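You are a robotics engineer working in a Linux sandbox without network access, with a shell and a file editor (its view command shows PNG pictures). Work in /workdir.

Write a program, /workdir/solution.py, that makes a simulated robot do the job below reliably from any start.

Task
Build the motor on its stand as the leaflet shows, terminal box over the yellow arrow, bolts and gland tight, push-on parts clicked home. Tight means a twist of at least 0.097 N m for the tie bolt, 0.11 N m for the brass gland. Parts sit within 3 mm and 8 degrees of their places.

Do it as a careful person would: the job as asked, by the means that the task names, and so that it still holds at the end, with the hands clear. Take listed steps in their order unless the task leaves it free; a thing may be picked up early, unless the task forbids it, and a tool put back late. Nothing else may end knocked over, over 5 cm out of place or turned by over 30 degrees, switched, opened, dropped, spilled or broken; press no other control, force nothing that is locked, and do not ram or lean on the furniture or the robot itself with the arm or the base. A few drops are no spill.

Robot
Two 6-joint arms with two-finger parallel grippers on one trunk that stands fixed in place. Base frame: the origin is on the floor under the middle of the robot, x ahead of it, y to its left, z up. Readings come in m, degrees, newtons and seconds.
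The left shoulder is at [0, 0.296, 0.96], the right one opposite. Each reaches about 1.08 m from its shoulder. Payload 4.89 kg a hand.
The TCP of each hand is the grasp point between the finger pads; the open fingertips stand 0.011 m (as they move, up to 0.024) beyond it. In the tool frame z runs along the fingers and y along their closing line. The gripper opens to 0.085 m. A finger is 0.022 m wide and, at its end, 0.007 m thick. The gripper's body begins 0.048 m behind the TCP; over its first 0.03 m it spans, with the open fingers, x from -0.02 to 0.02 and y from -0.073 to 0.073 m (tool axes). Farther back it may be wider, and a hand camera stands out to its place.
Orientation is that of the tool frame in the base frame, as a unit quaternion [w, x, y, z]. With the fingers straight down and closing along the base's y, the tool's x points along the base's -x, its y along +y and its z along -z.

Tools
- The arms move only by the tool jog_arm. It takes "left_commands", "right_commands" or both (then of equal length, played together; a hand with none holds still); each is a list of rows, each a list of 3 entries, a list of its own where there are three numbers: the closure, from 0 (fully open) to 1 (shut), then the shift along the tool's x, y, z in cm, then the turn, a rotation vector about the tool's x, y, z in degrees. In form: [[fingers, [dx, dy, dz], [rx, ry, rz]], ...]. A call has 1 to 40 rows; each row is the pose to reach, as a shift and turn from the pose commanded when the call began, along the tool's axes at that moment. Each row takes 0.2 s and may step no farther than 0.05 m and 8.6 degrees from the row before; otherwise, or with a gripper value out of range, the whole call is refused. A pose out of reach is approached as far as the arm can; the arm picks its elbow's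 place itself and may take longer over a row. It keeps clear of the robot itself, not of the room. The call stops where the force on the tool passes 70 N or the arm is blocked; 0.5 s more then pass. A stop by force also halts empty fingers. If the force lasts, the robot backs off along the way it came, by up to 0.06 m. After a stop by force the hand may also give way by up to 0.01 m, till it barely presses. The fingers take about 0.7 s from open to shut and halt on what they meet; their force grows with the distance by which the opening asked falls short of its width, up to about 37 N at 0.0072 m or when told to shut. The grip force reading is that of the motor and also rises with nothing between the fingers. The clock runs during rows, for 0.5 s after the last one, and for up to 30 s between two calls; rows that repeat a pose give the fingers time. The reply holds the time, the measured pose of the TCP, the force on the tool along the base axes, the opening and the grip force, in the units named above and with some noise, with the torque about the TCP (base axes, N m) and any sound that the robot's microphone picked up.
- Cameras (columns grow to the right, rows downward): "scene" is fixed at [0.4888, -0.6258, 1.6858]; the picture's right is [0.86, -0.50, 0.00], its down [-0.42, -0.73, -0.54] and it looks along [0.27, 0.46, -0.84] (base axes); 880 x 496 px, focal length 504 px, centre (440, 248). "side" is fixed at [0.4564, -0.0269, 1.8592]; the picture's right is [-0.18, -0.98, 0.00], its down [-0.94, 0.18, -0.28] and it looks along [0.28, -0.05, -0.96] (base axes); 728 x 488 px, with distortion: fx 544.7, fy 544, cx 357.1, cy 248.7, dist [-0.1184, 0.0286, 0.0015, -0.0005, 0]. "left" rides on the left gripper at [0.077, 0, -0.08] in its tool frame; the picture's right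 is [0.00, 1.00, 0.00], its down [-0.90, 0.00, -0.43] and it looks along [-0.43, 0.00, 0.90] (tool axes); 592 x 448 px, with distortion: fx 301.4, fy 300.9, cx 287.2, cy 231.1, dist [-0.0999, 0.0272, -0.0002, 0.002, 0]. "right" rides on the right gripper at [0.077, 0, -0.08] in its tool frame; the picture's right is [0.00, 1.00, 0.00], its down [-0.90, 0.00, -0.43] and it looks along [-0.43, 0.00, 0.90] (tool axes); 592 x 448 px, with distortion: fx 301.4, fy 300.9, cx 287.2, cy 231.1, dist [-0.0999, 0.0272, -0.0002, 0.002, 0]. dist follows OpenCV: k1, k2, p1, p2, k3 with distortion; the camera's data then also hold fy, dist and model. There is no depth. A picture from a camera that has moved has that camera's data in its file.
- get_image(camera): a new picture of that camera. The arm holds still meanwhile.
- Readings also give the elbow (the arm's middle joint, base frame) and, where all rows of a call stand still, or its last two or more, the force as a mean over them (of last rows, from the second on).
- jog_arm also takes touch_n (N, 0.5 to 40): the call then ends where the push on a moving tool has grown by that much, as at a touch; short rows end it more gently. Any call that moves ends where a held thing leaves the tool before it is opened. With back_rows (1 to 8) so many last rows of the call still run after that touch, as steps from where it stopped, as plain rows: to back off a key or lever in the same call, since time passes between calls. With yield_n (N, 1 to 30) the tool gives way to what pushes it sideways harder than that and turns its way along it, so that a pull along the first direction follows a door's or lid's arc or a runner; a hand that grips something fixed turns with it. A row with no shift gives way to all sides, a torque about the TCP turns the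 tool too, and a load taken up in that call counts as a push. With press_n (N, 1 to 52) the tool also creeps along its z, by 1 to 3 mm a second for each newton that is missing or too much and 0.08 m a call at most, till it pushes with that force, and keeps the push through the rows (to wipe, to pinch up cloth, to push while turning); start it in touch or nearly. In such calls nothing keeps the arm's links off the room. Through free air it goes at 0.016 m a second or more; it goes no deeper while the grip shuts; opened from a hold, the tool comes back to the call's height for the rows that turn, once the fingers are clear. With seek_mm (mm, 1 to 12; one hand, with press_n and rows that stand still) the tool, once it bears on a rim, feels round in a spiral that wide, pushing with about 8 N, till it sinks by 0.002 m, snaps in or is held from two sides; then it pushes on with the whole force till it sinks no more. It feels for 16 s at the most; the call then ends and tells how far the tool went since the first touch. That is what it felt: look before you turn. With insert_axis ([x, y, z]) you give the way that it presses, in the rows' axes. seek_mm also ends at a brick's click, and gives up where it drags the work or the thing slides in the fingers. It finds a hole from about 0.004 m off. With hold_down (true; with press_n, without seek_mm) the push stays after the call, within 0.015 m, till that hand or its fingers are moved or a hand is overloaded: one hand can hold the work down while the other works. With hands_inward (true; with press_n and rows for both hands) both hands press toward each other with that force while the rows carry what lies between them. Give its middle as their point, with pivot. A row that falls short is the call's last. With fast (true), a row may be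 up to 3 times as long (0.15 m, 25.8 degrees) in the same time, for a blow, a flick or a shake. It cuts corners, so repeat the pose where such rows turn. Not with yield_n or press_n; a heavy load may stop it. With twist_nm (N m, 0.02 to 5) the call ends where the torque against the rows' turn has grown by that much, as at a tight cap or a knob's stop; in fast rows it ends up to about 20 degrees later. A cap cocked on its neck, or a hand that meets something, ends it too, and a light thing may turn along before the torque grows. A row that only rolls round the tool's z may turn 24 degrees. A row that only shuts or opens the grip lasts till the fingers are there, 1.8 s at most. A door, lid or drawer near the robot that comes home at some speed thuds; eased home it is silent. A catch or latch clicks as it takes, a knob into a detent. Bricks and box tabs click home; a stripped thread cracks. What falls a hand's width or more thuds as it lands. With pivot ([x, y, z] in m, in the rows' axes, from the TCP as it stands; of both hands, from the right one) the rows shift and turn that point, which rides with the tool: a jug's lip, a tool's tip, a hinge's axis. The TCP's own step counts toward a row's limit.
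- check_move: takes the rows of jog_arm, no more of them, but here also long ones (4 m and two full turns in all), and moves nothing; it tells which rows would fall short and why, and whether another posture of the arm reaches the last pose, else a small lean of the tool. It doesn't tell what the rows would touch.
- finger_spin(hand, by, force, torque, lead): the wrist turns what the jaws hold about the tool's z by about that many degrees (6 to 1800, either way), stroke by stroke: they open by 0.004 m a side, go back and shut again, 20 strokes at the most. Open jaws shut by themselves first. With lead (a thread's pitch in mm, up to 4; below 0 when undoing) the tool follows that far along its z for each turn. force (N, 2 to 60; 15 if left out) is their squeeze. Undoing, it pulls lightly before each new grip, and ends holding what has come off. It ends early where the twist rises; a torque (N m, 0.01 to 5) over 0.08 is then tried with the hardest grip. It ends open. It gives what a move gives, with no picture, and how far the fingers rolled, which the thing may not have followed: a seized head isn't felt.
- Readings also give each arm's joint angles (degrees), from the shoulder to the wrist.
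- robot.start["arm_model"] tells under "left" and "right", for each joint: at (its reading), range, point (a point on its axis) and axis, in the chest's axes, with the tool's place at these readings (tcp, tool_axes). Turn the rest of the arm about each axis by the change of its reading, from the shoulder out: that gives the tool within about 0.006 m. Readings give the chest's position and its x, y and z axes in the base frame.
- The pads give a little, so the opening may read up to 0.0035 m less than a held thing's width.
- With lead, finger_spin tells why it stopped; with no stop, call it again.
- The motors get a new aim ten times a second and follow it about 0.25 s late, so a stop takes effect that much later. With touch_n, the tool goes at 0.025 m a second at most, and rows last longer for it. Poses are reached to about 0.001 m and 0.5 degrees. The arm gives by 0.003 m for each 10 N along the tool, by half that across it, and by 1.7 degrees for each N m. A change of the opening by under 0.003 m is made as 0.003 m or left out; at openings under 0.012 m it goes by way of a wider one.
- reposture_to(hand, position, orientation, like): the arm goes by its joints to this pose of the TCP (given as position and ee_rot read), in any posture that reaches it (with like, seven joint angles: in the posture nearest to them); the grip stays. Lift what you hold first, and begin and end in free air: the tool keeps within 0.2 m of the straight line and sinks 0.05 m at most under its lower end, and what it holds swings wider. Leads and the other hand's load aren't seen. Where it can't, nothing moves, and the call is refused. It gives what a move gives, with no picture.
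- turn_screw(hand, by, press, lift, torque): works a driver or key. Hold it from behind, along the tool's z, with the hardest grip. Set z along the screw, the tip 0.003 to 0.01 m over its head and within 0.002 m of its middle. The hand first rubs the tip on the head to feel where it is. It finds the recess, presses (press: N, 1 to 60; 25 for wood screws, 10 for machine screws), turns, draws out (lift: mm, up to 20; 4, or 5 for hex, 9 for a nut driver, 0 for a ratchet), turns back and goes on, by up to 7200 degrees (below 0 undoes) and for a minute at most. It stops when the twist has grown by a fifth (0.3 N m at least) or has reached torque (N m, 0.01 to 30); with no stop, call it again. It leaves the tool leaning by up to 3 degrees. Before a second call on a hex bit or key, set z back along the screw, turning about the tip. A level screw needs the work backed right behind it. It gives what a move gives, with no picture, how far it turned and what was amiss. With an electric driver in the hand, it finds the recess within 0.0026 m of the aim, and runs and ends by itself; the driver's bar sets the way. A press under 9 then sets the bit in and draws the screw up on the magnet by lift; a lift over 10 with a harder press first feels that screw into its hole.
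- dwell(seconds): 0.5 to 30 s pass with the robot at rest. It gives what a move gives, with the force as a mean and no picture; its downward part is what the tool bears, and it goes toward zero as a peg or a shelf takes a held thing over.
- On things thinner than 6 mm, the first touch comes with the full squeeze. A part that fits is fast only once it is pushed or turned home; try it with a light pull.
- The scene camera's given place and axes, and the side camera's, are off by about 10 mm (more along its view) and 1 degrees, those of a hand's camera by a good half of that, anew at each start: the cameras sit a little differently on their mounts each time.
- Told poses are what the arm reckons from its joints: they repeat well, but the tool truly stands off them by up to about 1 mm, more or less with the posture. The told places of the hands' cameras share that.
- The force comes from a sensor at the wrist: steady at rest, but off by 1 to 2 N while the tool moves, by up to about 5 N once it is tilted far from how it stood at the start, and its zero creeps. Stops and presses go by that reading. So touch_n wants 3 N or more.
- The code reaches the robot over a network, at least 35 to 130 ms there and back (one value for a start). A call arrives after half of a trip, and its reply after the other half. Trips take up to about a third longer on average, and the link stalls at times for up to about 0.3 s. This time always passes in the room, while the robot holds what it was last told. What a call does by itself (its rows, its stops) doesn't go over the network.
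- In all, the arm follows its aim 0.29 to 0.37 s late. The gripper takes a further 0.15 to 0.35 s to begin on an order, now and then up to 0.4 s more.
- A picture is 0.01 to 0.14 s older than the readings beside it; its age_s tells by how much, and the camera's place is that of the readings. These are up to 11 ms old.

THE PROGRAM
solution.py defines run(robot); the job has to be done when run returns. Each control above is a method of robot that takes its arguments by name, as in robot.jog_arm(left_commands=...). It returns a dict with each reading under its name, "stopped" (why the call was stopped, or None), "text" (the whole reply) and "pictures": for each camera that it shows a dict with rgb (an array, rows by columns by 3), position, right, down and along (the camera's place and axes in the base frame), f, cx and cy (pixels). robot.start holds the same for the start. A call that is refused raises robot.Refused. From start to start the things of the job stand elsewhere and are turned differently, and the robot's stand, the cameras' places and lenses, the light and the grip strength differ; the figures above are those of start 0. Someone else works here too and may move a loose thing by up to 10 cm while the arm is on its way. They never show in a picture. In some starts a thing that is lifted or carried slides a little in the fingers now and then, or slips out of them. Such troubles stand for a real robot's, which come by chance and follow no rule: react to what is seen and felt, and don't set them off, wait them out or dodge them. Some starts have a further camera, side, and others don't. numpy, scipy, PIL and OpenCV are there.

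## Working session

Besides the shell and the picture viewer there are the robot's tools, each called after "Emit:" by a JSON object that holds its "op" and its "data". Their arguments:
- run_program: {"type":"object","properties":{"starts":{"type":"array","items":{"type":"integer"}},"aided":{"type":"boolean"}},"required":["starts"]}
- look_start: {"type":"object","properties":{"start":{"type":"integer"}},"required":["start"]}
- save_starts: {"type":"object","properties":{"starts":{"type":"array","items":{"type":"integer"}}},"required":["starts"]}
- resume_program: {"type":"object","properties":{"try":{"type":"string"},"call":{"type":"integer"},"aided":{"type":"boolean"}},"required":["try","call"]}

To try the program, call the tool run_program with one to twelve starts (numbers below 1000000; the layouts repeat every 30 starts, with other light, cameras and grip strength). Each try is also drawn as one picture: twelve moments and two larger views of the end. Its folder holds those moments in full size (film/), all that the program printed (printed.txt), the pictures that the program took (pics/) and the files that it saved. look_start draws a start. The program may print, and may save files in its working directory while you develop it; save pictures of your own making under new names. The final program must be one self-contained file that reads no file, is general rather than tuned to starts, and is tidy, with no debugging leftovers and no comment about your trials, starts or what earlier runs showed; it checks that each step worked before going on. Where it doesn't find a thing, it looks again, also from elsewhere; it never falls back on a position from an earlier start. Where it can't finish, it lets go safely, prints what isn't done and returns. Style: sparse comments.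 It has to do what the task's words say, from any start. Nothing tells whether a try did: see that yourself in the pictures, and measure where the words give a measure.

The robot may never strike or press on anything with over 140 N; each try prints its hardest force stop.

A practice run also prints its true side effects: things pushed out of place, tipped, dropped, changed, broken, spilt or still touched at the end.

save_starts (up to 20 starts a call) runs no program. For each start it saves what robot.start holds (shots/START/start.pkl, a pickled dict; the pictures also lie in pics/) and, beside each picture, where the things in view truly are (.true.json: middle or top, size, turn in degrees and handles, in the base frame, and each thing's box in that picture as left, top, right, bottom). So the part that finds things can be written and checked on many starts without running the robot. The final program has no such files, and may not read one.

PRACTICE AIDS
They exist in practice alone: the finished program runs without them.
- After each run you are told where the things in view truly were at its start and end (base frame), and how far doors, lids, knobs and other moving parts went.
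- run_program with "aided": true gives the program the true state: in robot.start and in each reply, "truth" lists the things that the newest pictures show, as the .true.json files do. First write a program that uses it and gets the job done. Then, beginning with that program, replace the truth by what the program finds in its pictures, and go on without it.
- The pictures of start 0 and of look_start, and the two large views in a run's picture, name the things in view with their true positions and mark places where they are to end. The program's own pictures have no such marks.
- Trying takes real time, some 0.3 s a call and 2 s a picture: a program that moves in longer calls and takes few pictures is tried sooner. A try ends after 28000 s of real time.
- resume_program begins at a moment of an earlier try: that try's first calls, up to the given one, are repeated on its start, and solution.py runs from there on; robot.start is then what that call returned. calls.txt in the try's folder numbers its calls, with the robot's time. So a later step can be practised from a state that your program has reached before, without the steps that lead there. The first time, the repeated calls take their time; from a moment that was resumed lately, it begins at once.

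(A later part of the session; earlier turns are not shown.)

```bash
cd /workdir && cat src/40_hand.py src/50_find.py
```

```text
# ---------------------------------------------------------------- one arm

OPENINGS = (0, 0.0087, 0.0173, 0.0304, 0.0344, 0.0424, 0.0644, 0.0851)
CLOSURES = (1, 0.9, 0.8, 0.65, 0.6, 0.5, 0.25, 0)
WIDE = OPENINGS[-1]
DOWN = np.diag([-1.0, 1, -1])
STEP, SWING = 0.04, 7.0
ROLL_LIMIT = 168
HEADROOM = 14 * MM


def eased(count):
    """Shares of the way for each row of a move that starts and ends gently."""
    speeds = np.r_[0.3, 0.7, np.ones(max(count - 2, 0)), 0.7, 0.3]
    return np.cumsum(speeds) / speeds.sum()


def route(poses, step=STEP):
    """Rows along a line of poses."""
    lengths = np.cumsum([0] + [max(d / step, a / SWING, 1e-6) for d, a in map(apart, poses[:-1], poses[1:])])
    places = np.interp(eased(int(np.ceil(lengths[-1]))) * lengths[-1], lengths, np.arange(len(poses)))
    return [between(poses[i], poses[i + 1], place - i) for place in places for i in [min(int(place), len(poses) - 2)]]


def leg(a, b, step=STEP, least=0.0):
    return route([a, b], step) if apart(a, b)[0] >= least else []


class Hand:
    def __init__(self, robot, name):
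        self.robot, self.name, self.reading = robot, name, robot.start
        self.side = 1 if name == 'left' else -1
        self.closure, self.mount, self.colours = 0.0, MOUNT, None
        self.load, self.grip, self.width = None, None, 0.0
        model = robot.start['arm_model'][name]
        points, across = np.array(model['point']), unit(model['axis'][1])
        tcp, along = np.array(model['tcp']), unit(model['tool_axes'][2])
        self.length = (tcp - points[5]) @ along
        wrist = tcp - self.length * along
        self.upper, self.fore, self.link = (norm(np.cross(a - b, across)) for a, b in (
            (points[3], points[1]), (points[4], points[3]), (wrist, points[4])))
        self.offset = (wrist - points[0]) @ across
        self.shoulder = points[0] @ np.array(robot.start['chest axes']) + robot.start['chest position']

    def read(self, key):
        return np.array(self.reading[f'{self.name}_{key}'], float)

    @property
    def pose(self):
        return frame(self.read('position'), Rotation.from_quat(np.roll(self.read('ee_rot'), -1)).as_matrix())

    @property
    def opening(self):
        return min(max(float(self.read('opening')), 0.0), WIDE)

    def posture(self, poses):
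        """For tool poses: the reach to spare, the wrist's roll, and points on the wrist's and forearm's axes."""
        along, wrist = poses[..., :3, 2], poses[..., :3, 3] - self.length * poses[..., :3, 2]
        way = wrist - self.shoulder
        bearing = np.arctan2(way[..., 1], way[..., 0]) - np.arcsin(np.clip(self.offset / norm(way[..., :2]), -1, 1))
        across = np.stack([-np.sin(bearing), np.cos(bearing), 0 * bearing], -1)
        out = unit(np.cross(along, across))
        joint = wrist - self.link * out
        end = joint - self.offset * across
        span = norm(end - self.shoulder)
        roll = np.degrees(np.arctan2((poses[..., :3, 1] * out).sum(-1), -(poses[..., :3, 0] * out).sum(-1)))
        back = unit(self.shoulder - end)
        bend = np.arccos(np.clip((self.fore ** 2 + span ** 2 - self.upper ** 2) / (2 * self.fore * span), -1, 1))[..., None]
        forearm = np.cos(bend) * back + np.sin(bend) * np.cross(across, back)
        limbs = np.stack([wrist, joint, (joint + end) / 2, end, end + 0.1 * forearm, end + 0.2 * forearm], -2)
        return self.upper + self.fore - span, roll, limbs

    def jog(self, poses, opening=None, **options):
        """Runs through the poses, a row each. Returns why the arm stopped, if it did."""
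        if opening is not None:
            self.closure = float(np.interp(opening, OPENINGS, CLOSURES))
        poses = list(poses)
        while poses:
            back, rows = inverse(self.pose), []
            while poses and len(rows) < 40:
                step = back @ poses[0]
                spin = np.degrees(rotvec(step[:3, :3]))
                if rows and norm(spin) > 120:
                    break
                rows.append([self.closure, (100 * step[:3, 3]).tolist(), spin.tolist()])
                poses.pop(0)
            self.reading = self.robot.jog_arm(**{f'{self.name}_commands': rows}, **options)
            if self.load and ('left the tool' in (self.reading['stopped'] or '') or self.opening < self.width / 2):
                raise Dropped(f'the {self.load.name} slipped out of the fingers')
            if self.reading['stopped']:
                return self.reading['stopped']
        return None

    def set_fingers(self, opening):
        self.jog([self.pose], opening)
        self.jog([self.pose] * 2)

    def rise(self, by):
        goal = self.within_reach(shifted(self.pose, by * Z))
        self.jog(leg(self.pose, goal, 12 * MM) + [goal])

    def feel(self, goal, force, step=1.2 * MM):
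        """Creeps to the goal. Returns whether it touched something first."""
        return bool(self.jog(leg(self.pose, goal, step) + [goal], touch_n=force))

    def look(self):
        return View(self.robot.get_image(camera=self.name)['pictures'][self.name], self)

    def within_reach(self, pose):
        """The pose, drawn toward the shoulder as far as need be."""
        for _ in range(4):
            lack = max(5 * MM - self.posture(pose)[0], 0)
            pose = shifted(pose, 1.1 * lack * unit((self.shoulder - pose[:3, 3]) * (1, 1, 0)))
        return pose

    def arc(self, a, b):
        """Poses from a to b that turn about the vertical the way the wrist can."""
        shortest = wrapped(heading(b[:3, 1]) - heading(a[:3, 1]))
        for swing in (shortest, shortest - np.copysign(360, shortest)):
            level, shares = frame(b[:3, 3], turn(Z, -swing) @ b[:3, :3]), np.linspace(0, 1, 61)
            poses = np.array([between(a, level, share) for share in shares])
            for pose, share in zip(poses, shares):
                pose[:3, :3] = turn(Z, share * swing) @ pose[:3, :3]
            if np.abs(np.diff(self.posture(poses)[1])).max() < 90:
                break
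        return poses

    def travel(self, goal, relief, opening=None):
        """Goes up, across and down to the goal, clear of the relief with all that the hand holds."""
        points = np.vstack([part[::3] for width in (self.opening, opening or self.opening) for part in hand_points(round(width / MM))])
        if self.load:
            points = np.vstack([points, carry(self.grip, self.load.shape.points)])
        start = self.pose
        way = self.arc(start, goal)
        for _ in range(2):
            need = np.array([pose[2, 3] + max(relief.depth(carry(pose, points)) + HEADROOM, 0) for pose in way])
            way[:, 2, 3] = np.minimum(np.maximum.accumulate(need), np.maximum.accumulate(need[::-1])[::-1])
            way[:, 2, 3] = (way[:, 2, 3] - 4 * MM * np.abs(np.subtract.outer(*[np.arange(len(way))] * 2))).max(1)
            way = np.array([self.within_reach(pose) for pose in way])
        if self.jog(leg(start, way[0], least=2 * MM)) or self.jog(route(way) + leg(way[-1], goal, least=2 * MM) + [goal], opening):
            raise Trouble(f'the {self.name} arm was stopped on its way: {self.reading["stopped"]}')

    def settle(self, goal):
        """Comes to a goal close by, always from the same side, since the joints stick a little."""
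        away = 4 * MM * Z + 2 * MM * unit(np.cross(Z, goal[:3, 3] - self.shoulder))
        for _ in range(4):
            self.jog(leg(self.pose, shifted(goal, away), 10 * MM) + [shifted(goal, share * away) for share in (1, 0.6, 0.2, 0, 0)])
            distance, degrees = apart(self.pose, goal)
            if distance < 0.3 * MM and degrees < 0.15:
                break


# ---------------------------------------------------------------- finding things

BENCH = 0.725
CELL = 2 * MM
CORNER = np.array([0.4, -0.8])
GRID = np.stack(np.meshgrid(np.arange(0.4, 1.3, CELL), np.arange(-0.8, 0.9, CELL), indexing='ij'), -1)
HIDDEN = 255


def cell_of(points, size=CELL, cells=GRID.shape[:2]):
    index = np.rint((points[..., :2] - CORNER) / size).astype(int)
    return np.clip(index[..., 0], 0, cells[0] - 1), np.clip(index[..., 1], 0, cells[1] - 1)


def disc(radius):
    return cv2.getStructuringElement(cv2.MORPH_ELLIPSE, (2 * round(radius) + 1,) * 2)


def colour_table(views):
    """Log-likelihood of each paint for each colour code of one camera; its last column is that of the best paint."""
    rgb = np.vstack([view.rgb[::4, ::4].reshape(-1, 3) for view in views]).astype(float)
    bench = np.median(rgb[(rgb[:, 1] > 1.07 * rgb[:, 0]) & (rgb[:, 1] > 1.02 * rgb[:, 2])], 0) + 8

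    def tones(rgb):
        red, green, blue = np.log((rgb + 8) / bench).T
        return np.c_[(red + green + blue) / 3, red - green, blue - green]

    seen, columns = tones(np.indices((64, 64, 64)).reshape(3, -1).T * 4 + 1.5), []
    for light, red, blue, *spread in PAINTS.values():
        shown = np.minimum(np.exp(np.array([[red, 0, blue]]) + light - (red + blue) / 3) * bench - 8, 255)
        columns.append(-4 * np.log1p((((seen - tones(shown)) / spread) ** 2).sum(1) / 5) - np.log(spread).sum())
    plain = np.max([columns[PAINT_NAMES.index(name)] for name in ('white', 'grey', 'dark')], 0)
    columns[PAINT_NAMES.index('steel')] = np.maximum(columns[PAINT_NAMES.index('steel')], plain - 1)
    return np.array(columns + [np.max(columns, 0)], np.float32).T.copy()


def colour_codes(view, pixels):
    return (view.sample(view.rgb, pixels) // 4) @ np.array([4096, 64, 1])


def draw_ground(view, things, bench_outline=None):
    """Notes in the view which paint each pixel should show, going by the things known so far."""
    ground = np.full(view.rgb.shape[:2], 0 if bench_outline is None else HIDDEN, np.uint8)
    eye, ahead = view.pose[:3, 3], view.pose[:3, 2]

    def fill(points, value):
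        points = points[(points - eye) @ ahead > 0.01]
        if len(points) > 2:
            cv2.fillConvexPoly(ground, cv2.convexHull(np.rint(view.project(points)).astype(np.int32)), value)

    if bench_outline is not None:
        pixels = np.dstack(np.meshgrid(*(np.arange(0, size, 4) + 1.5 for size in ground.shape[::-1]))).reshape(-1, 2)
        on = bench_outline[cell_of(view.on_level(pixels, BENCH))].reshape(-(-ground.shape[0] // 4), -1)
        ground[cv2.resize(on.astype(np.uint8), ground.shape[::-1], interpolation=cv2.INTER_NEAREST) > 0] = 0
    solids = [(carry(pose, solid.hull), solid.paint) for shape, pose in things for solid in shape.solids]
    for hull, paint in sorted(solids, key=lambda solid: solid[0][:, 2].max()):
        fill(hull, PAINT_NAMES.index(paint) if paint in ('grey', 'iron') else HIDDEN)
    for solid in view.fingers:
        fill(carry(view.tool @ SIDEWAYS, solid.hull), HIDDEN)
    ground[cv2.dilate(ground, disc(1)) != cv2.erode(ground, disc(1))] = HIDDEN
    view.ground = ground


def evidence(view, points, paints):
    """How much better those paints explain the picture at these points than the known ground does, and where that is seen."""
    pixels, table = view.project(points), view.hand.colours
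    ground, codes = view.sample(view.ground, pixels, cv2.INTER_NEAREST), colour_codes(view, pixels)
    seen = view.inside(pixels) & (ground != HIDDEN)
    gain = table[codes, paints] - np.maximum(table[codes, ground * seen], table[codes, -1] - 2.5)
    return np.clip(gain / 2, -1, 1) * seen, seen


def survey_level(views, z, paint, stride=2):
    """Mean evidence for a paint over the level z."""
    points = np.dstack([GRID[::stride, ::stride], np.full(GRID[::stride, ::stride].shape[:2], z)])
    total, count = np.zeros((2, *points.shape[:2]), np.float32)
    for view in views:
        near = norm(points[..., :2] - view.pose[:2, 3]) < 1.4 * (view.pose[2, 3] - BENCH)
        gain, seen = evidence(view, points[near], paint)
        total[near] += gain
        count[near] += seen
    return total / (count + 0.5)


def bench_map(views):
    """The bench top's outline, and what stands at its back: the leaflet and bins."""
    green, count = np.zeros((2, *GRID.shape[:2]), np.float32)
    points = np.dstack([GRID, np.full(GRID.shape[:2], BENCH)])
    for view in views:
        draw_ground(view, [])
        near = norm(GRID - view.pose[:2, 3]) < 0.65
        pixels = view.project(points[near])
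        seen = view.inside(pixels) & (view.sample(view.ground, pixels, cv2.INTER_NEAREST) == 0)
        fits = view.hand.colours[colour_codes(view, pixels)]
        green[near] += seen & (fits[:, 0] == fits[:, -1])
        count[near] += seen
    bare = cv2.morphologyEx((green > 0.3 * count).astype(np.uint8), cv2.MORPH_OPEN, disc(3))
    _, labels, stats, _ = cv2.connectedComponentsWithStats(bare)
    top = labels == 1 + np.argmax(stats[1:, cv2.CC_STAT_AREA])
    outline = cv2.fillConvexPoly(np.zeros_like(bare), cv2.convexHull(cv2.findNonZero(top.astype(np.uint8))), 1)
    covered = (outline & ~top).astype(np.uint8)
    covered[GRID[..., 0] > 1.2] |= 1 - outline[GRID[..., 0] > 1.2]
    _, labels = cv2.connectedComponents(cv2.morphologyEx(covered, cv2.MORPH_OPEN, disc(25)))
    backdrop = np.isin(labels, labels[(GRID[..., 0] > 1.2) & (labels > 0)]).astype(np.uint8)
    return outline > 0, cv2.dilate(backdrop, disc(11)) & covered > 0


def best_views(views, point, count):
    """The views that show the point nearest and most from above."""
    showing = [view for view in views if view.sees(point[None])[0] and view.inside(view.project(point), 8)]
    return sorted(showing, key=lambda view: norm((view.pose[:3, 3] - point) * (1.5, 1.5, 1)))[:count]


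def colour_scores(shape, pose, shifts, views, limit=70):
    """Mean evidence over the shape's visible surface, for each shift of the pose."""
    total = np.zeros(len(shifts))
    for view in views:
        eye = carry(inverse(pose), view.pose[:3, 3])
        facing = (unit(eye - shape.points) * shape.normals).sum(1)
        chosen = np.flatnonzero(facing > 0.15)
        chosen = chosen[::len(chosen) // limit + 1]
        chosen = chosen[~shape.hides(eye, shape.points[chosen])]
        gain, _ = evidence(view, carry(pose, shape.points[chosen]) + shifts[:, None], shape.paints[chosen])
        total += gain @ facing[chosen] / (facing[chosen].sum() + 1e-9)
    return total / max(len(views), 1)


def resting(shape, rotation, place, level):
    """The pose with its middle over the place and its lowest point on the level."""
    lowest = (shape.points @ rotation[2]).min()
    return frame((*(place[:2] - (rotation @ shape.middle)[:2]), level - lowest), rotation)


def rotations(kind):
    period = PERIODS.get(kind, 0)
    for rest in RESTS.get(kind, (UP,)):
        turns = (period if kind != 'gland' else 0) if abs(rest[2, 2]) > 0.9 else 360
        yield from (turn(Z, a) @ rest for a in range(0, max(turns, 1), 15))


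def likely_places(kind, views, allowed, count):
    """Peaks of the paint of the part's most telling solid, at its height in each way that the part may lie."""
    shape, places, chosen = SHAPES[kind], [], []
    core = shape.solids[CORES.get(kind, 0)]
    radius, bore = np.median(np.ptp(core.hull, axis=0)) / 2, getattr(core, 'bore', 0) * (kind == 'stator')
    rho = norm(np.indices((2 * int(1.5 * radius / (2 * CELL)) + 5,) * 2).T - int(1.5 * radius / (2 * CELL)) - 2) * 2 * CELL
    inner, outer = (rho <= radius) & (rho >= bore), rho > radius + 2 * CELL
    heights = {round((core.hull @ rest[2]).mean() - (shape.points @ rest[2]).min(), 2) for rest in RESTS.get(kind, (UP,))}
    for height in heights:
        level = survey_level(views, BENCH + height + 5 * MM, PAINT_NAMES.index(core.paint))
        level = cv2.filter2D(level, -1, inner / inner.sum()) - 0.6 * cv2.filter2D(np.maximum(level, 0), -1, outer / outer.sum())
        level[~allowed[::2, ::2]] = -9
        peaks = np.argwhere((level == cv2.dilate(level, disc(min(radius / (2 * CELL), 10)))) & (level > -0.5))
        places += [(level[i, j], GRID[2 * i, 2 * j]) for i, j in peaks]
    for _, place in sorted(places, key=first, reverse=True):
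        if all(norm(place - other) > 10 * MM for other in chosen):
            chosen.append(place)
    return chosen[:count], core.hull.mean(0)


def judged(shape, pose, views, spread, others):
    """Fits the pose. Returns its rating by edges and colours, the pose, and how much of its edges is seen."""
    pose, met, length = fit(shape, pose, views, spread, others)
    return met + 0.4 * colour_scores(shape, pose, np.zeros((1, 3)), views, 300)[0], pose, length


def likeliest(trials):
    """Of fits to the same views, the one that explains the most."""
    usual = np.mean([length for _, _, length in trials]) + 1
    return max(trials, key=lambda trial: (trial[0] - 0.75) * (1 + trial[2] / usual))[:2]


def find(kind, views, others, allowed, support):
    """The best pose of that kind of thing in the views, with its rating."""
    shape, trials = SHAPES[kind], []
    places, core = likely_places(kind, views, allowed, 5)
    steps = np.linspace(-1, 1, 7) * max(0.25 * shape.reach, 9 * MM)
    shifts = np.array([(x, y, 0) for x in steps for y in steps])
    slide = max(steps[1] - steps[0], 6 * MM) / MM
    spread = (slide, slide, 0, 0, 0, 15) if kind in LEVEL else (slide, slide, 5, 12, 12, 15)
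    for place in places:
        near, guesses, kept = best_views(views, np.r_[place, BENCH + 0.02], 4), [], []
        for rotation in rotations(kind) if near else ():
            pose = resting(shape, rotation, place + (rotation @ (shape.middle - core))[:2], support[cell_of(place)])
            scores = colour_scores(shape, pose, shifts, near)
            guesses.append((scores.max(), shifted(pose, shifts[scores.argmax()])))
        for score, pose in sorted(guesses, key=first, reverse=True):
            if score > -0.3 and all(apart(pose, other)[1] > 20 for other in kept):
                kept.append(pose)
        if kept:
            trials.append((max((judged(shape, pose, near, spread, others) for pose in kept[:2]), key=first), kept[2:8], near))
    if not trials:
        return 0, None
    best, rest, near = max(trials, key=lambda trial: trial[0][0])
    return likeliest([best] + [judged(shape, pose, near, spread, others) for pose in rest])
```

```bash
cd /workdir && cat src/60_plan.py src/70_cell.py
```

```text
# ---------------------------------------------------------------- room for the hand

FINE = 1 * MM
MARGINS = (1, 3, 6, 10)
TIP_COSTS, BODY_COSTS = (np.inf, 4, 1.2, 0.3), (np.inf, 30, 3, 0.6)
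STEEPEST = 53


class Thing:
    def __init__(self, name, pose, loose=True):
        self.name, self.kind, self.pose, self.loose = name, name.split()[-1], pose, loose
        self.shape, self.seen_by = SHAPES[self.kind], None

    @property
    def middle(self):
        return carry(self.pose, self.shape.middle)


class Relief:
    """The height of all that stands on the bench, widened by each of the margins."""

    def __init__(self, ground, things):
        heights = ground.copy()
        for shape, pose in things:
            points = carry(pose, shape.dense).astype(np.float32)
            np.maximum.at(heights, cell_of(points, FINE, heights.shape), points[:, 2])
        self.bare, self.levels = heights, []
        for margin, grow in zip(MARGINS, np.diff(MARGINS, prepend=0)):
            heights = cv2.dilate(heights, disc(grow))
            self.levels.append(heights + (0.6 + 0.25 * margin) * MM)
        self.coarse = cv2.dilate(heights[::10, ::10], disc(1))
        self.far = cv2.dilate(self.coarse, disc(5))

    def crowding(self, tools, opening):
        """For each tool pose, a cost that grows as the hand comes nearer to anything."""
        total, tools = np.zeros(len(tools)), tools.astype(np.float32)
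        for points, costs in zip(hand_points(round(opening / MM)), (TIP_COSTS, BODY_COSTS)):
            world = points @ tools[:, :3, :3].transpose(0, 2, 1) + tools[:, None, :3, 3]
            owner, index = np.nonzero(world[..., 2] < self.coarse[cell_of(world, 10 * FINE, self.coarse.shape)] + 4 * MM)
            world, cost = world[owner, index], np.zeros(len(tools))
            for level, value in zip(self.levels[::-1], costs[::-1]):
                hit = world[:, 2] < level[cell_of(world, FINE, level.shape)]
                owner, world = owner[hit], world[hit]
                cost[owner] = value
            total += cost
        return total

    def depth(self, points, wide=False):
        """How far the lowest of the points lies under the heights round it."""
        level = self.far if wide else self.coarse
        return (level[cell_of(points, 10 * FINE, level.shape)] - points[..., 2]).max(-1)


# ---------------------------------------------------------------- grasps

def handles(kind):
    """Places for the pads (mm): point, closing line, width, how far the fingertips pass the point, cost."""
    def across(width, *spots, lines=(90,), cost=0):
        return [((0, 0, z), (*polar(1, a), 0), width, bite, cost + extra) for z, bite, extra in spots for a in lines]

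    def endwise(height):
        return [((0, 0, height / 2), (0, 0, sign), height, 5, 1) for sign in (-1, 1)]

    return {
        'flange': across(42, (15, 4, 0), (16, 2.5, 2), lines=range(0, 90, 15)),
        'bearing': across(32, (7, 4, 0), (7.5, 2.5, 1)),
        'stator': [((*polar(radius, a), 57), (*polar(sign, a), 0), width, bite, cost) for sign in (-1, 1)
                   for a, radius, width, bite, cost in ((270, 36.8, 33.5, 6, 0), (225, 31.6, 23.7, 11, 2), (315, 31.6, 23.7, 5, 4))],
        'rotor': across(10, (150, 12, 0)) + across(44, (80, 10, 2), (86, 6, 3)),
        'washer': across(30, (2.5, 2.5, 0), (2.5, 0.8, 2)),
        'shield': across(42, (20, 5, 0), (21, 3, 2), lines=range(0, 90, 15)),
        'bolt': across(13, (92, 6, 0), (94, 3, 2), lines=(30,)) + across(15, (92, 4, 8), lines=(0,)),
        'capacitor': across(30, (46, 8, 0), (50, 4, 1), (30, 8, 1)),
        'block': across(22, (29, 3, 1), (24, 5, 0), (17, 6, 0)) + endwise(34)
        + across(32, (29, 3, 1), (24, 5, 0), (17, 6, 0), lines=(0,), cost=0.3),
        'gland': across(20, (15, 4, 0), (17, 2, 1), lines=(30,)) + across(23, (15, 4, 2), (17, 2, 3), lines=(0,)),
        'lid': across(36, (19, 2, 2), (16, 3, 1), (11, 5, 0)) + endwise(22)
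        + [((0, y, z), X, 44, bite, cost + abs(y) / 8) for y in (-9, 0, 9) for z, bite, cost in ((19, 2, 2), (16, 3, 1), (11, 5, 0))],
        'seal': across(22, (5, 3.5, 0), (5.5, 2, 1)),
        'fan': across(24, (21, 5, 0), (23, 3, 1)),
        'collar': across(18.6, (5, 3.5, 0), (5.5, 2, 1)),
        'cowl': across(33.2, (80, 6, 0), (82, 4, 1)),
    }[kind]


GAPS = ((8 * MM, 0), (4 * MM, 1.5), (2 * MM, 5))


@functools.cache
def grasps(kind):
    """Tool poses in the part's frame, with the width, the gap to leave on each side and a cost for each."""
    shape, rows = SHAPES[kind], []
    leans = (8, 15, 22, 30, 37) + (() if kind in LEVEL else (45, 52, 60, 75, 90, 105, 120, 135, 150, 165))
    for point, line, width, bite, cost in handles(kind):
        for lean in (0, 180) + leans + tuple(-a for a in leans):
            along = turn(line, lean) @ (X if abs(line[2]) else -Z)
            tip = np.array(point) * MM + bite * MM * along
            tool = frame(tip - tip_depth(width * MM) * along, np.c_[np.cross(line, along), line, along])
            for gap, extra in GAPS:
                near = [shape.distance(carry(tool, points)).min()
                        for opening in (width + 2, width + 2 * gap / MM) for points in hand_points(round(opening))]
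                if min(near[::2]) > 0.4 * MM and min(near[1::2]) > 4 * MM:
                    rows.append((tool, width * MM, gap, cost + extra))
    return [np.array(column) for column in zip(*rows)]


def alike(kind, pose):
    """The poses that cannot be told from this one."""
    period = PERIODS.get(kind, 0)
    if not period and abs(pose[2, 2]) < 0.99:
        pose = pose @ frame(rotation=turn(Z, heading(pose[2, :2])))
    return np.array([pose @ frame(rotation=turn(Z, a)) for a in range(0, 360, period or 15)])


class Stop:
    """A pose of a part, with the cheapest way for each hand to hold it there by each grasp."""

    def __init__(self, kind, pose, relief, hands, cost=0, suits=None):
        self.pose, self.cost, self.poses = pose, cost, alike(kind, pose)
        holds, widths, gaps, _ = grasps(kind)
        tools = self.poses[:, None] @ holds
        lean, tilt = np.degrees(np.arccos(np.clip(-tools[..., 2, 2], -1, 1))), np.degrees(np.arcsin(np.abs(tools[..., 2, 1]).clip(0, 1)))
        own = np.where((lean < STEEPEST) & (tilt < 35), (lean / 16) ** 2 + (tilt / 10) ** 2, np.inf)
        if suits is not None:
            own[:, ~suits(holds, widths)] = np.inf
        body = carry(pose, SHAPES[kind].points)
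        rise = max(relief.coarse[cell_of(body, 10 * FINE, relief.coarse.shape)].max() - body[:, 2].min(), 0) + 20 * MM
        costs, open_ = np.full((len(hands), *own.shape), np.inf), np.isfinite(own)
        for hand, cost in zip(hands, costs):
            raised = tools[open_].copy()
            raised[:, 2, 3] += rise
            (slack, roll, limbs), (high, _, _) = hand.posture(tools[open_]), hand.posture(raised)
            slack = np.minimum(slack, high)
            fine = (slack > 6 * MM) & (np.abs(roll) < ROLL_LIMIT - 8) & (relief.depth(limbs, True) < -0.065)
            cost[open_] = np.where(fine, 3 * np.exp(-np.abs(slack) / (15 * MM)) + (roll / 150) ** 2, np.inf)
        open_ = np.isfinite(costs.min(0))
        for width, gap in set(zip(widths, gaps)):
            chosen = open_ & (widths == width) & (gaps == gap)
            own[chosen] += np.maximum(*(relief.crowding(tools[chosen], opening) for opening in (width, width + 2 * gap)))
        costs += own + grasps(kind)[3]
        # Grasps that differ in the gap alone are the same hold, so each takes the best gap of its kin.
        kin = np.unique(holds.round(6), axis=0, return_inverse=True)[1].ravel()
        self.choices = [[min((costs[h, k, g], k, g) for g in np.flatnonzero(kin == hold) for k in [costs[h, :, g].argmin()])
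                         for hold in range(kin.max() + 1)] for h in range(len(hands))]
        self.costs = np.array(self.choices)[..., 0]
        self.kind = kind

    def way(self, hand, hold):
        """The part's pose, the tool's pose, the width and the gap."""
        _, k, g = self.choices[hand][hold]
        holds, widths, gaps, _ = grasps(self.kind)
        return self.poses[k], self.poses[k] @ holds[g], widths[g], gaps[g]


def first_move(start, goals, rests):
    """The cheapest chain of carries from start to one of the goals: its cost, and its first hand, hold and stop."""
    stops = goals + rests
    onward = np.array([stop.cost if stop in goals else np.inf for stop in stops])
    costs, extra = np.array([stop.costs for stop in stops]), np.array([stop.cost for stop in stops])
    for _ in range(3):
        cheapest = (costs + onward[:, None, None]).min(0)
        onward = np.minimum(onward, (costs + cheapest).min((1, 2)) + extra)
    total = costs + onward[:, None, None] + start.costs
    index, hand, hold = np.unravel_index(total.argmin(), total.shape)
    return total.min(), hand, hold, stops[index]


# ---------------------------------------------------------------- the bench with all that is on it

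SURVEY = ((0.8, 0.54, -70, 0), (0.78, 0.4, 0, 0), (0.76, 0.12, -10, 0), (0.8, 0.02, 70, 0), (0.9, 0.12, 135, 12), (0.93, 0.4, 160, 15))
FREE_STANDING = ('flange', 'cowl', 'stator', 'shield', 'fan', 'rotor', 'capacitor', 'block', 'lid', 'gland')
SURE, RELAY_COST = 0.62, 8
BOLTS = ('first bolt', 'second bolt', 'third bolt', 'fourth bolt')


class Bench:
    def __init__(self, robot):
        self.hands = [Hand(robot, name) for name in ('left', 'right')]
        self.things = {}
        self.ground = np.full(2 * np.array(GRID.shape[:2]), BENCH + 0.19, np.float32)
        self.support = np.full(GRID.shape[:2], BENCH)
        self.outline = None

    def scenery(self, *without):
        left_out = (*without, *(hand.load for hand in self.hands))
        return [(thing.shape, thing.pose) for thing in self.things.values() if thing not in left_out]

    def relief(self, *without):
        return Relief(self.ground, self.scenery(*without))

    def travel(self, hand, goal, opening=None):
        """Moves one hand, with the other one out of the way."""
        relief = self.relief()
        for other in self.hands:
            aside = frame((0.45, 0.62 * other.side, 1.03), DOWN)
            if other is not hand and apart(other.pose, aside)[0] > 0.02:
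                other.travel(aside, relief)
        hand.travel(goal, relief, opening)

    def overview(self):
        views = []
        for hand in self.hands:
            for x, y, yaw, pitch in SURVEY:
                self.travel(hand, frame((x, y * hand.side, 1.03), turn(Y, -pitch) @ turn(Z, yaw * hand.side) @ DOWN))
                views.append(hand.look())
        return views

    def survey(self):
        views = self.overview()
        for hand in self.hands:
            own = [view for view in views if view.hand is hand]
            calibrate(hand, own)
            hand.colours = colour_table(own)
        outline, backdrop = bench_map(views)
        self.outline = outline & ~backdrop
        slope = cv2.distanceTransform(backdrop.astype(np.uint8), cv2.DIST_L2, 3) * CELL * 2
        self.ground = (BENCH + backdrop * np.minimum(0.05 + slope, 0.29)).astype(np.float32).repeat(2, 0).repeat(2, 1)
        for name in ('tray', 'stand'):
            self.things[name] = thing = Thing(name, self.search(name, views, self.outline)[1], loose=False)
            inside = carry(inverse(thing.pose), np.dstack([GRID, self.support + 5 * MM]))
            self.support[thing.shape.solids[0].distance(inside) < 0] = BENCH + 10 * MM
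        tray = self.things['tray'].pose
        for name, at in PEGS.items():
            self.things[name] = Thing(name, tray @ frame(np.r_[at, 22] * MM))
        for name, at in zip(BOLTS, RACK):
            self.things[name] = Thing(name, tray @ frame(np.r_[at, 10] * MM))
        for name in FREE_STANDING:
            self.things[name] = Thing(name, self.search(name, views, self.outline)[1])

    def search(self, kind, views, allowed, *without):
        others = self.scenery(*without)
        for view in views:
            draw_ground(view, others, self.outline)
        return find(kind, views, others, allowed, self.support)

    def look_at(self, hand, point, rotation, height, offset, opening=None):
        """A picture of the point from that height, with the camera at that offset ahead of it along the tool's x."""
        ahead = unit(np.cross(rotation[:, 1], -Z))
        eye = point + height * Z + offset * ahead
        self.travel(hand, hand.within_reach(frame(eye - rotation @ hand.mount[:3, 3], rotation)), opening)
        return hand.look()

    def refit(self, thing, views, spread, search=True):
        thing.pose, met, length = fit(thing.shape, thing.pose, views, spread, self.scenery(thing), search)
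        return met, length

    def inspect(self, thing, hand, tool, opening=None):
        """Looks at a loose thing from near by. Returns whether it was where it was thought to be."""
        point = np.r_[thing.middle[:2], max(tool[2, 3], thing.middle[2] + 0.02)]
        views = [self.look_at(hand, point, tool[:3, :3], height, offset, opening) for height, offset in ((0.2, 0), (0.16, 0.08))]
        others = self.scenery(thing)
        for view in views:
            draw_ground(view, others, self.outline)
        level = thing.kind in LEVEL and thing.pose[2, 2] > 0.999
        spread = (4, 4, 1.5, 0.3, 0.3, 4) if level else (4, 4, 2.5, 5, 5, 30 if thing.kind == 'bolt' else 5)
        rating, pose, _ = judged(thing.shape, thing.pose, views, spread, others)
        note('inspect', thing, pose, rating)
        if rating > SURE:
            thing.pose, thing.seen_by = pose, hand.name
        return rating > SURE

    def recover(self, thing):
        """Finds a thing that has fallen or was moved: round its last place, and then all over the bench."""
        place, views = thing.middle, []
        hand = min(self.hands, key=lambda hand: norm(hand.shoulder - place))
        for yaw, pitch in ((0, 0), (120, 10), (-120, 10)):
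            views.append(self.look_at(hand, np.r_[place[:2], BENCH], turn(Y, -pitch) @ turn(Z, yaw) @ DOWN, 0.33, 0.03, WIDE))
        rating, pose = self.search(thing.kind, views, self.outline & (norm(GRID - place[:2]) < 0.2), thing)
        if rating < SURE:
            rating, pose = self.search(thing.kind, views + self.overview(), self.outline, thing)
        note('recover', thing, pose, rating)
        if rating < SURE:
            raise Trouble(f'the {thing.name} is not to be found')
        thing.pose, thing.seen_by = pose, None

    def free_places(self, thing, relief):
        """Level spots with room all round and off the stand: a good one for both arms, and one for each."""
        flat = np.abs(relief.bare[::2, ::2] - self.support) < 2 * MM
        flat &= self.outline & (norm(GRID - self.things['stand'].pose[:2, 3]) > 0.135)
        room = cv2.distanceTransform(flat.astype(np.uint8), cv2.DIST_L2, 5) * CELL
        even = cv2.dilate(self.support, disc(1)) == cv2.erode(self.support, disc(1))
        size = np.ptp(thing.shape.points, axis=0).max() / 2
        room[cv2.distanceTransform(even.astype(np.uint8), cv2.DIST_L2, 5) * CELL < size + 8 * MM] = -9
        merit = np.minimum(room, size + 0.045) - 0.04 * norm(GRID - thing.middle[:2])
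        far = [np.maximum(norm(GRID - hand.shoulder[:2]) - 0.8, 0) for hand in self.hands]
        places = []
        for cost in (np.maximum(*far), *far):
            cell = np.unravel_index(np.argmax(merit - 0.3 * cost), merit.shape)
            if room[cell] > size + 5 * MM and all(norm(GRID[cell] - other[:2]) > 0.04 for other in places):
                places.append(np.r_[GRID[cell], self.support[cell]])
        return places

    def rests(self, thing, relief, lying=True):
        """Stops where the thing may be put down between two carries."""
        poses = []
        for rest in RESTS.get(thing.kind, (UP,)) if lying else (UP,):
            upright = abs(rest[2, 2]) > 0.9
            if upright and thing.kind == 'rotor':
                poses.append(self.things['tray'].pose @ frame(np.r_[HOLDER, 10] * MM))
                continue
            for place in self.free_places(thing, relief):
                turns = range(0, max(PERIODS.get(thing.kind, 0), 1) if upright else 360, 30 if upright else 45)
                poses += [resting(thing.shape, turn(Z, a) @ rest, place, place[2]) for a in turns]
        return [Stop(thing.kind, pose, relief, self.hands, RELAY_COST) for pose in poses]

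    def take(self, thing, hand, tool, width, gap):
        """Grips the thing and lifts it."""
        above = shifted(tool, 0.03 * Z)
        self.travel(hand, above, width + 2 * gap)
        hand.settle(above)
        thing.seen_by = None
        if hand.feel(tool, 7, 3 * MM) and apart(hand.pose, tool)[0] > 2.5 * MM:
            hand.rise(0.04)
            raise Trouble(f'the fingers met something on their way to the {thing.name}')
        hand.set_fingers(0)
        if not width - 4.5 * MM < hand.opening < width + 3.5 * MM:
            hand.set_fingers(width + 2 * gap)
            hand.rise(0.04)
            raise Trouble(f'the fingers did not close on the {thing.name}')
        grip = inverse(hand.pose) @ thing.pose
        grip[1, 3] -= carry(grip, carry(inverse(thing.pose), tool[:3, 3]))[1]
        hand.load, hand.grip, hand.width = thing, grip, hand.opening
        hand.rise(0.05 if thing.kind == 'bolt' else 0.03)

    def check_grip(self, hand):
        """Finds how the load sits in the fingers now."""
        view, shape = hand.look(), hand.load.shape
        view.held = []
        pose = view.tool @ hand.grip
        axes = np.c_[unit(np.cross(view.tool[:3, 1], Z)), view.tool[:3, 1], Z]
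        kept, slid = (fit(shape, pose, [view], spread, (), True, axes) for spread in ((1.5, 0.5, 0.5, 1, 2, 1), (3, 0.5, 10, 1.5, 6, 1.5)))
        pose, met, _ = slid if slid[1] > kept[1] + 0.08 else kept
        note('grip', hand.load, pose, kept[1], slid[1], (pose - view.tool @ hand.grip)[:3, 3] / MM)
        hand.grip = inverse(view.tool) @ pose
        return met

    def let_go(self, hand, opening):
        thing, hand.load = hand.load, None
        thing.pose = hand.pose @ hand.grip
        hand.set_fingers(opening)

    def put_down(self, hand, pose, width, gap):
        thing = hand.load
        self.travel(hand, shifted(pose @ inverse(hand.grip), (0.06 if thing.kind == 'rotor' else 0.02) * Z))
        self.check_grip(hand)
        tool = pose @ inverse(hand.grip)
        hand.jog(leg(hand.pose, shifted(tool, 5 * MM * Z), 5 * MM), touch_n=6)
        hand.feel(shifted(tool, -8 * MM * Z), 3, 0.8 * MM)
        self.let_go(hand, width + 2 * gap)
        hand.rise(0.03)

    def fetch(self, thing, goals):
        """Gets the thing into a hand that can take it to one of the goals, putting it down on the way if need be."""
        for _ in range(12):
            relief = self.relief(thing)
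            start = Stop(thing.kind, thing.pose, relief, self.hands)
            ends = goals(relief)
            cost, index, hold, stop = first_move(start, ends, [])
            if cost > 1.5 * RELAY_COST:
                cost, index, hold, stop = first_move(start, ends, self.rests(thing, relief))
            if cost == np.inf:
                raise Trouble(f'there is no way to move the {thing.name}')
            hand = self.hands[index]
            thing.pose, tool, width, gap = start.way(index, hold)
            note('plan', thing.name, hand.name, round(cost, 1), 'lean', round(angle(tool[:3, 2], -Z)), round(width / MM), gap / MM, 'direct' if stop in ends else stop.pose[:3, 3] / MM)
            if thing.seen_by != hand.name:
                if not self.inspect(thing, hand, tool, width + 2 * gap):
                    self.recover(thing)
                continue
            self.take(thing, hand, tool, width, gap)
            pose, _, width, gap = stop.way(index, hold)
            if stop in ends:
                return hand, pose, width, gap
            self.put_down(hand, pose, width, gap)
        raise Trouble(f'the {thing.name} could not be got into the hand')
```

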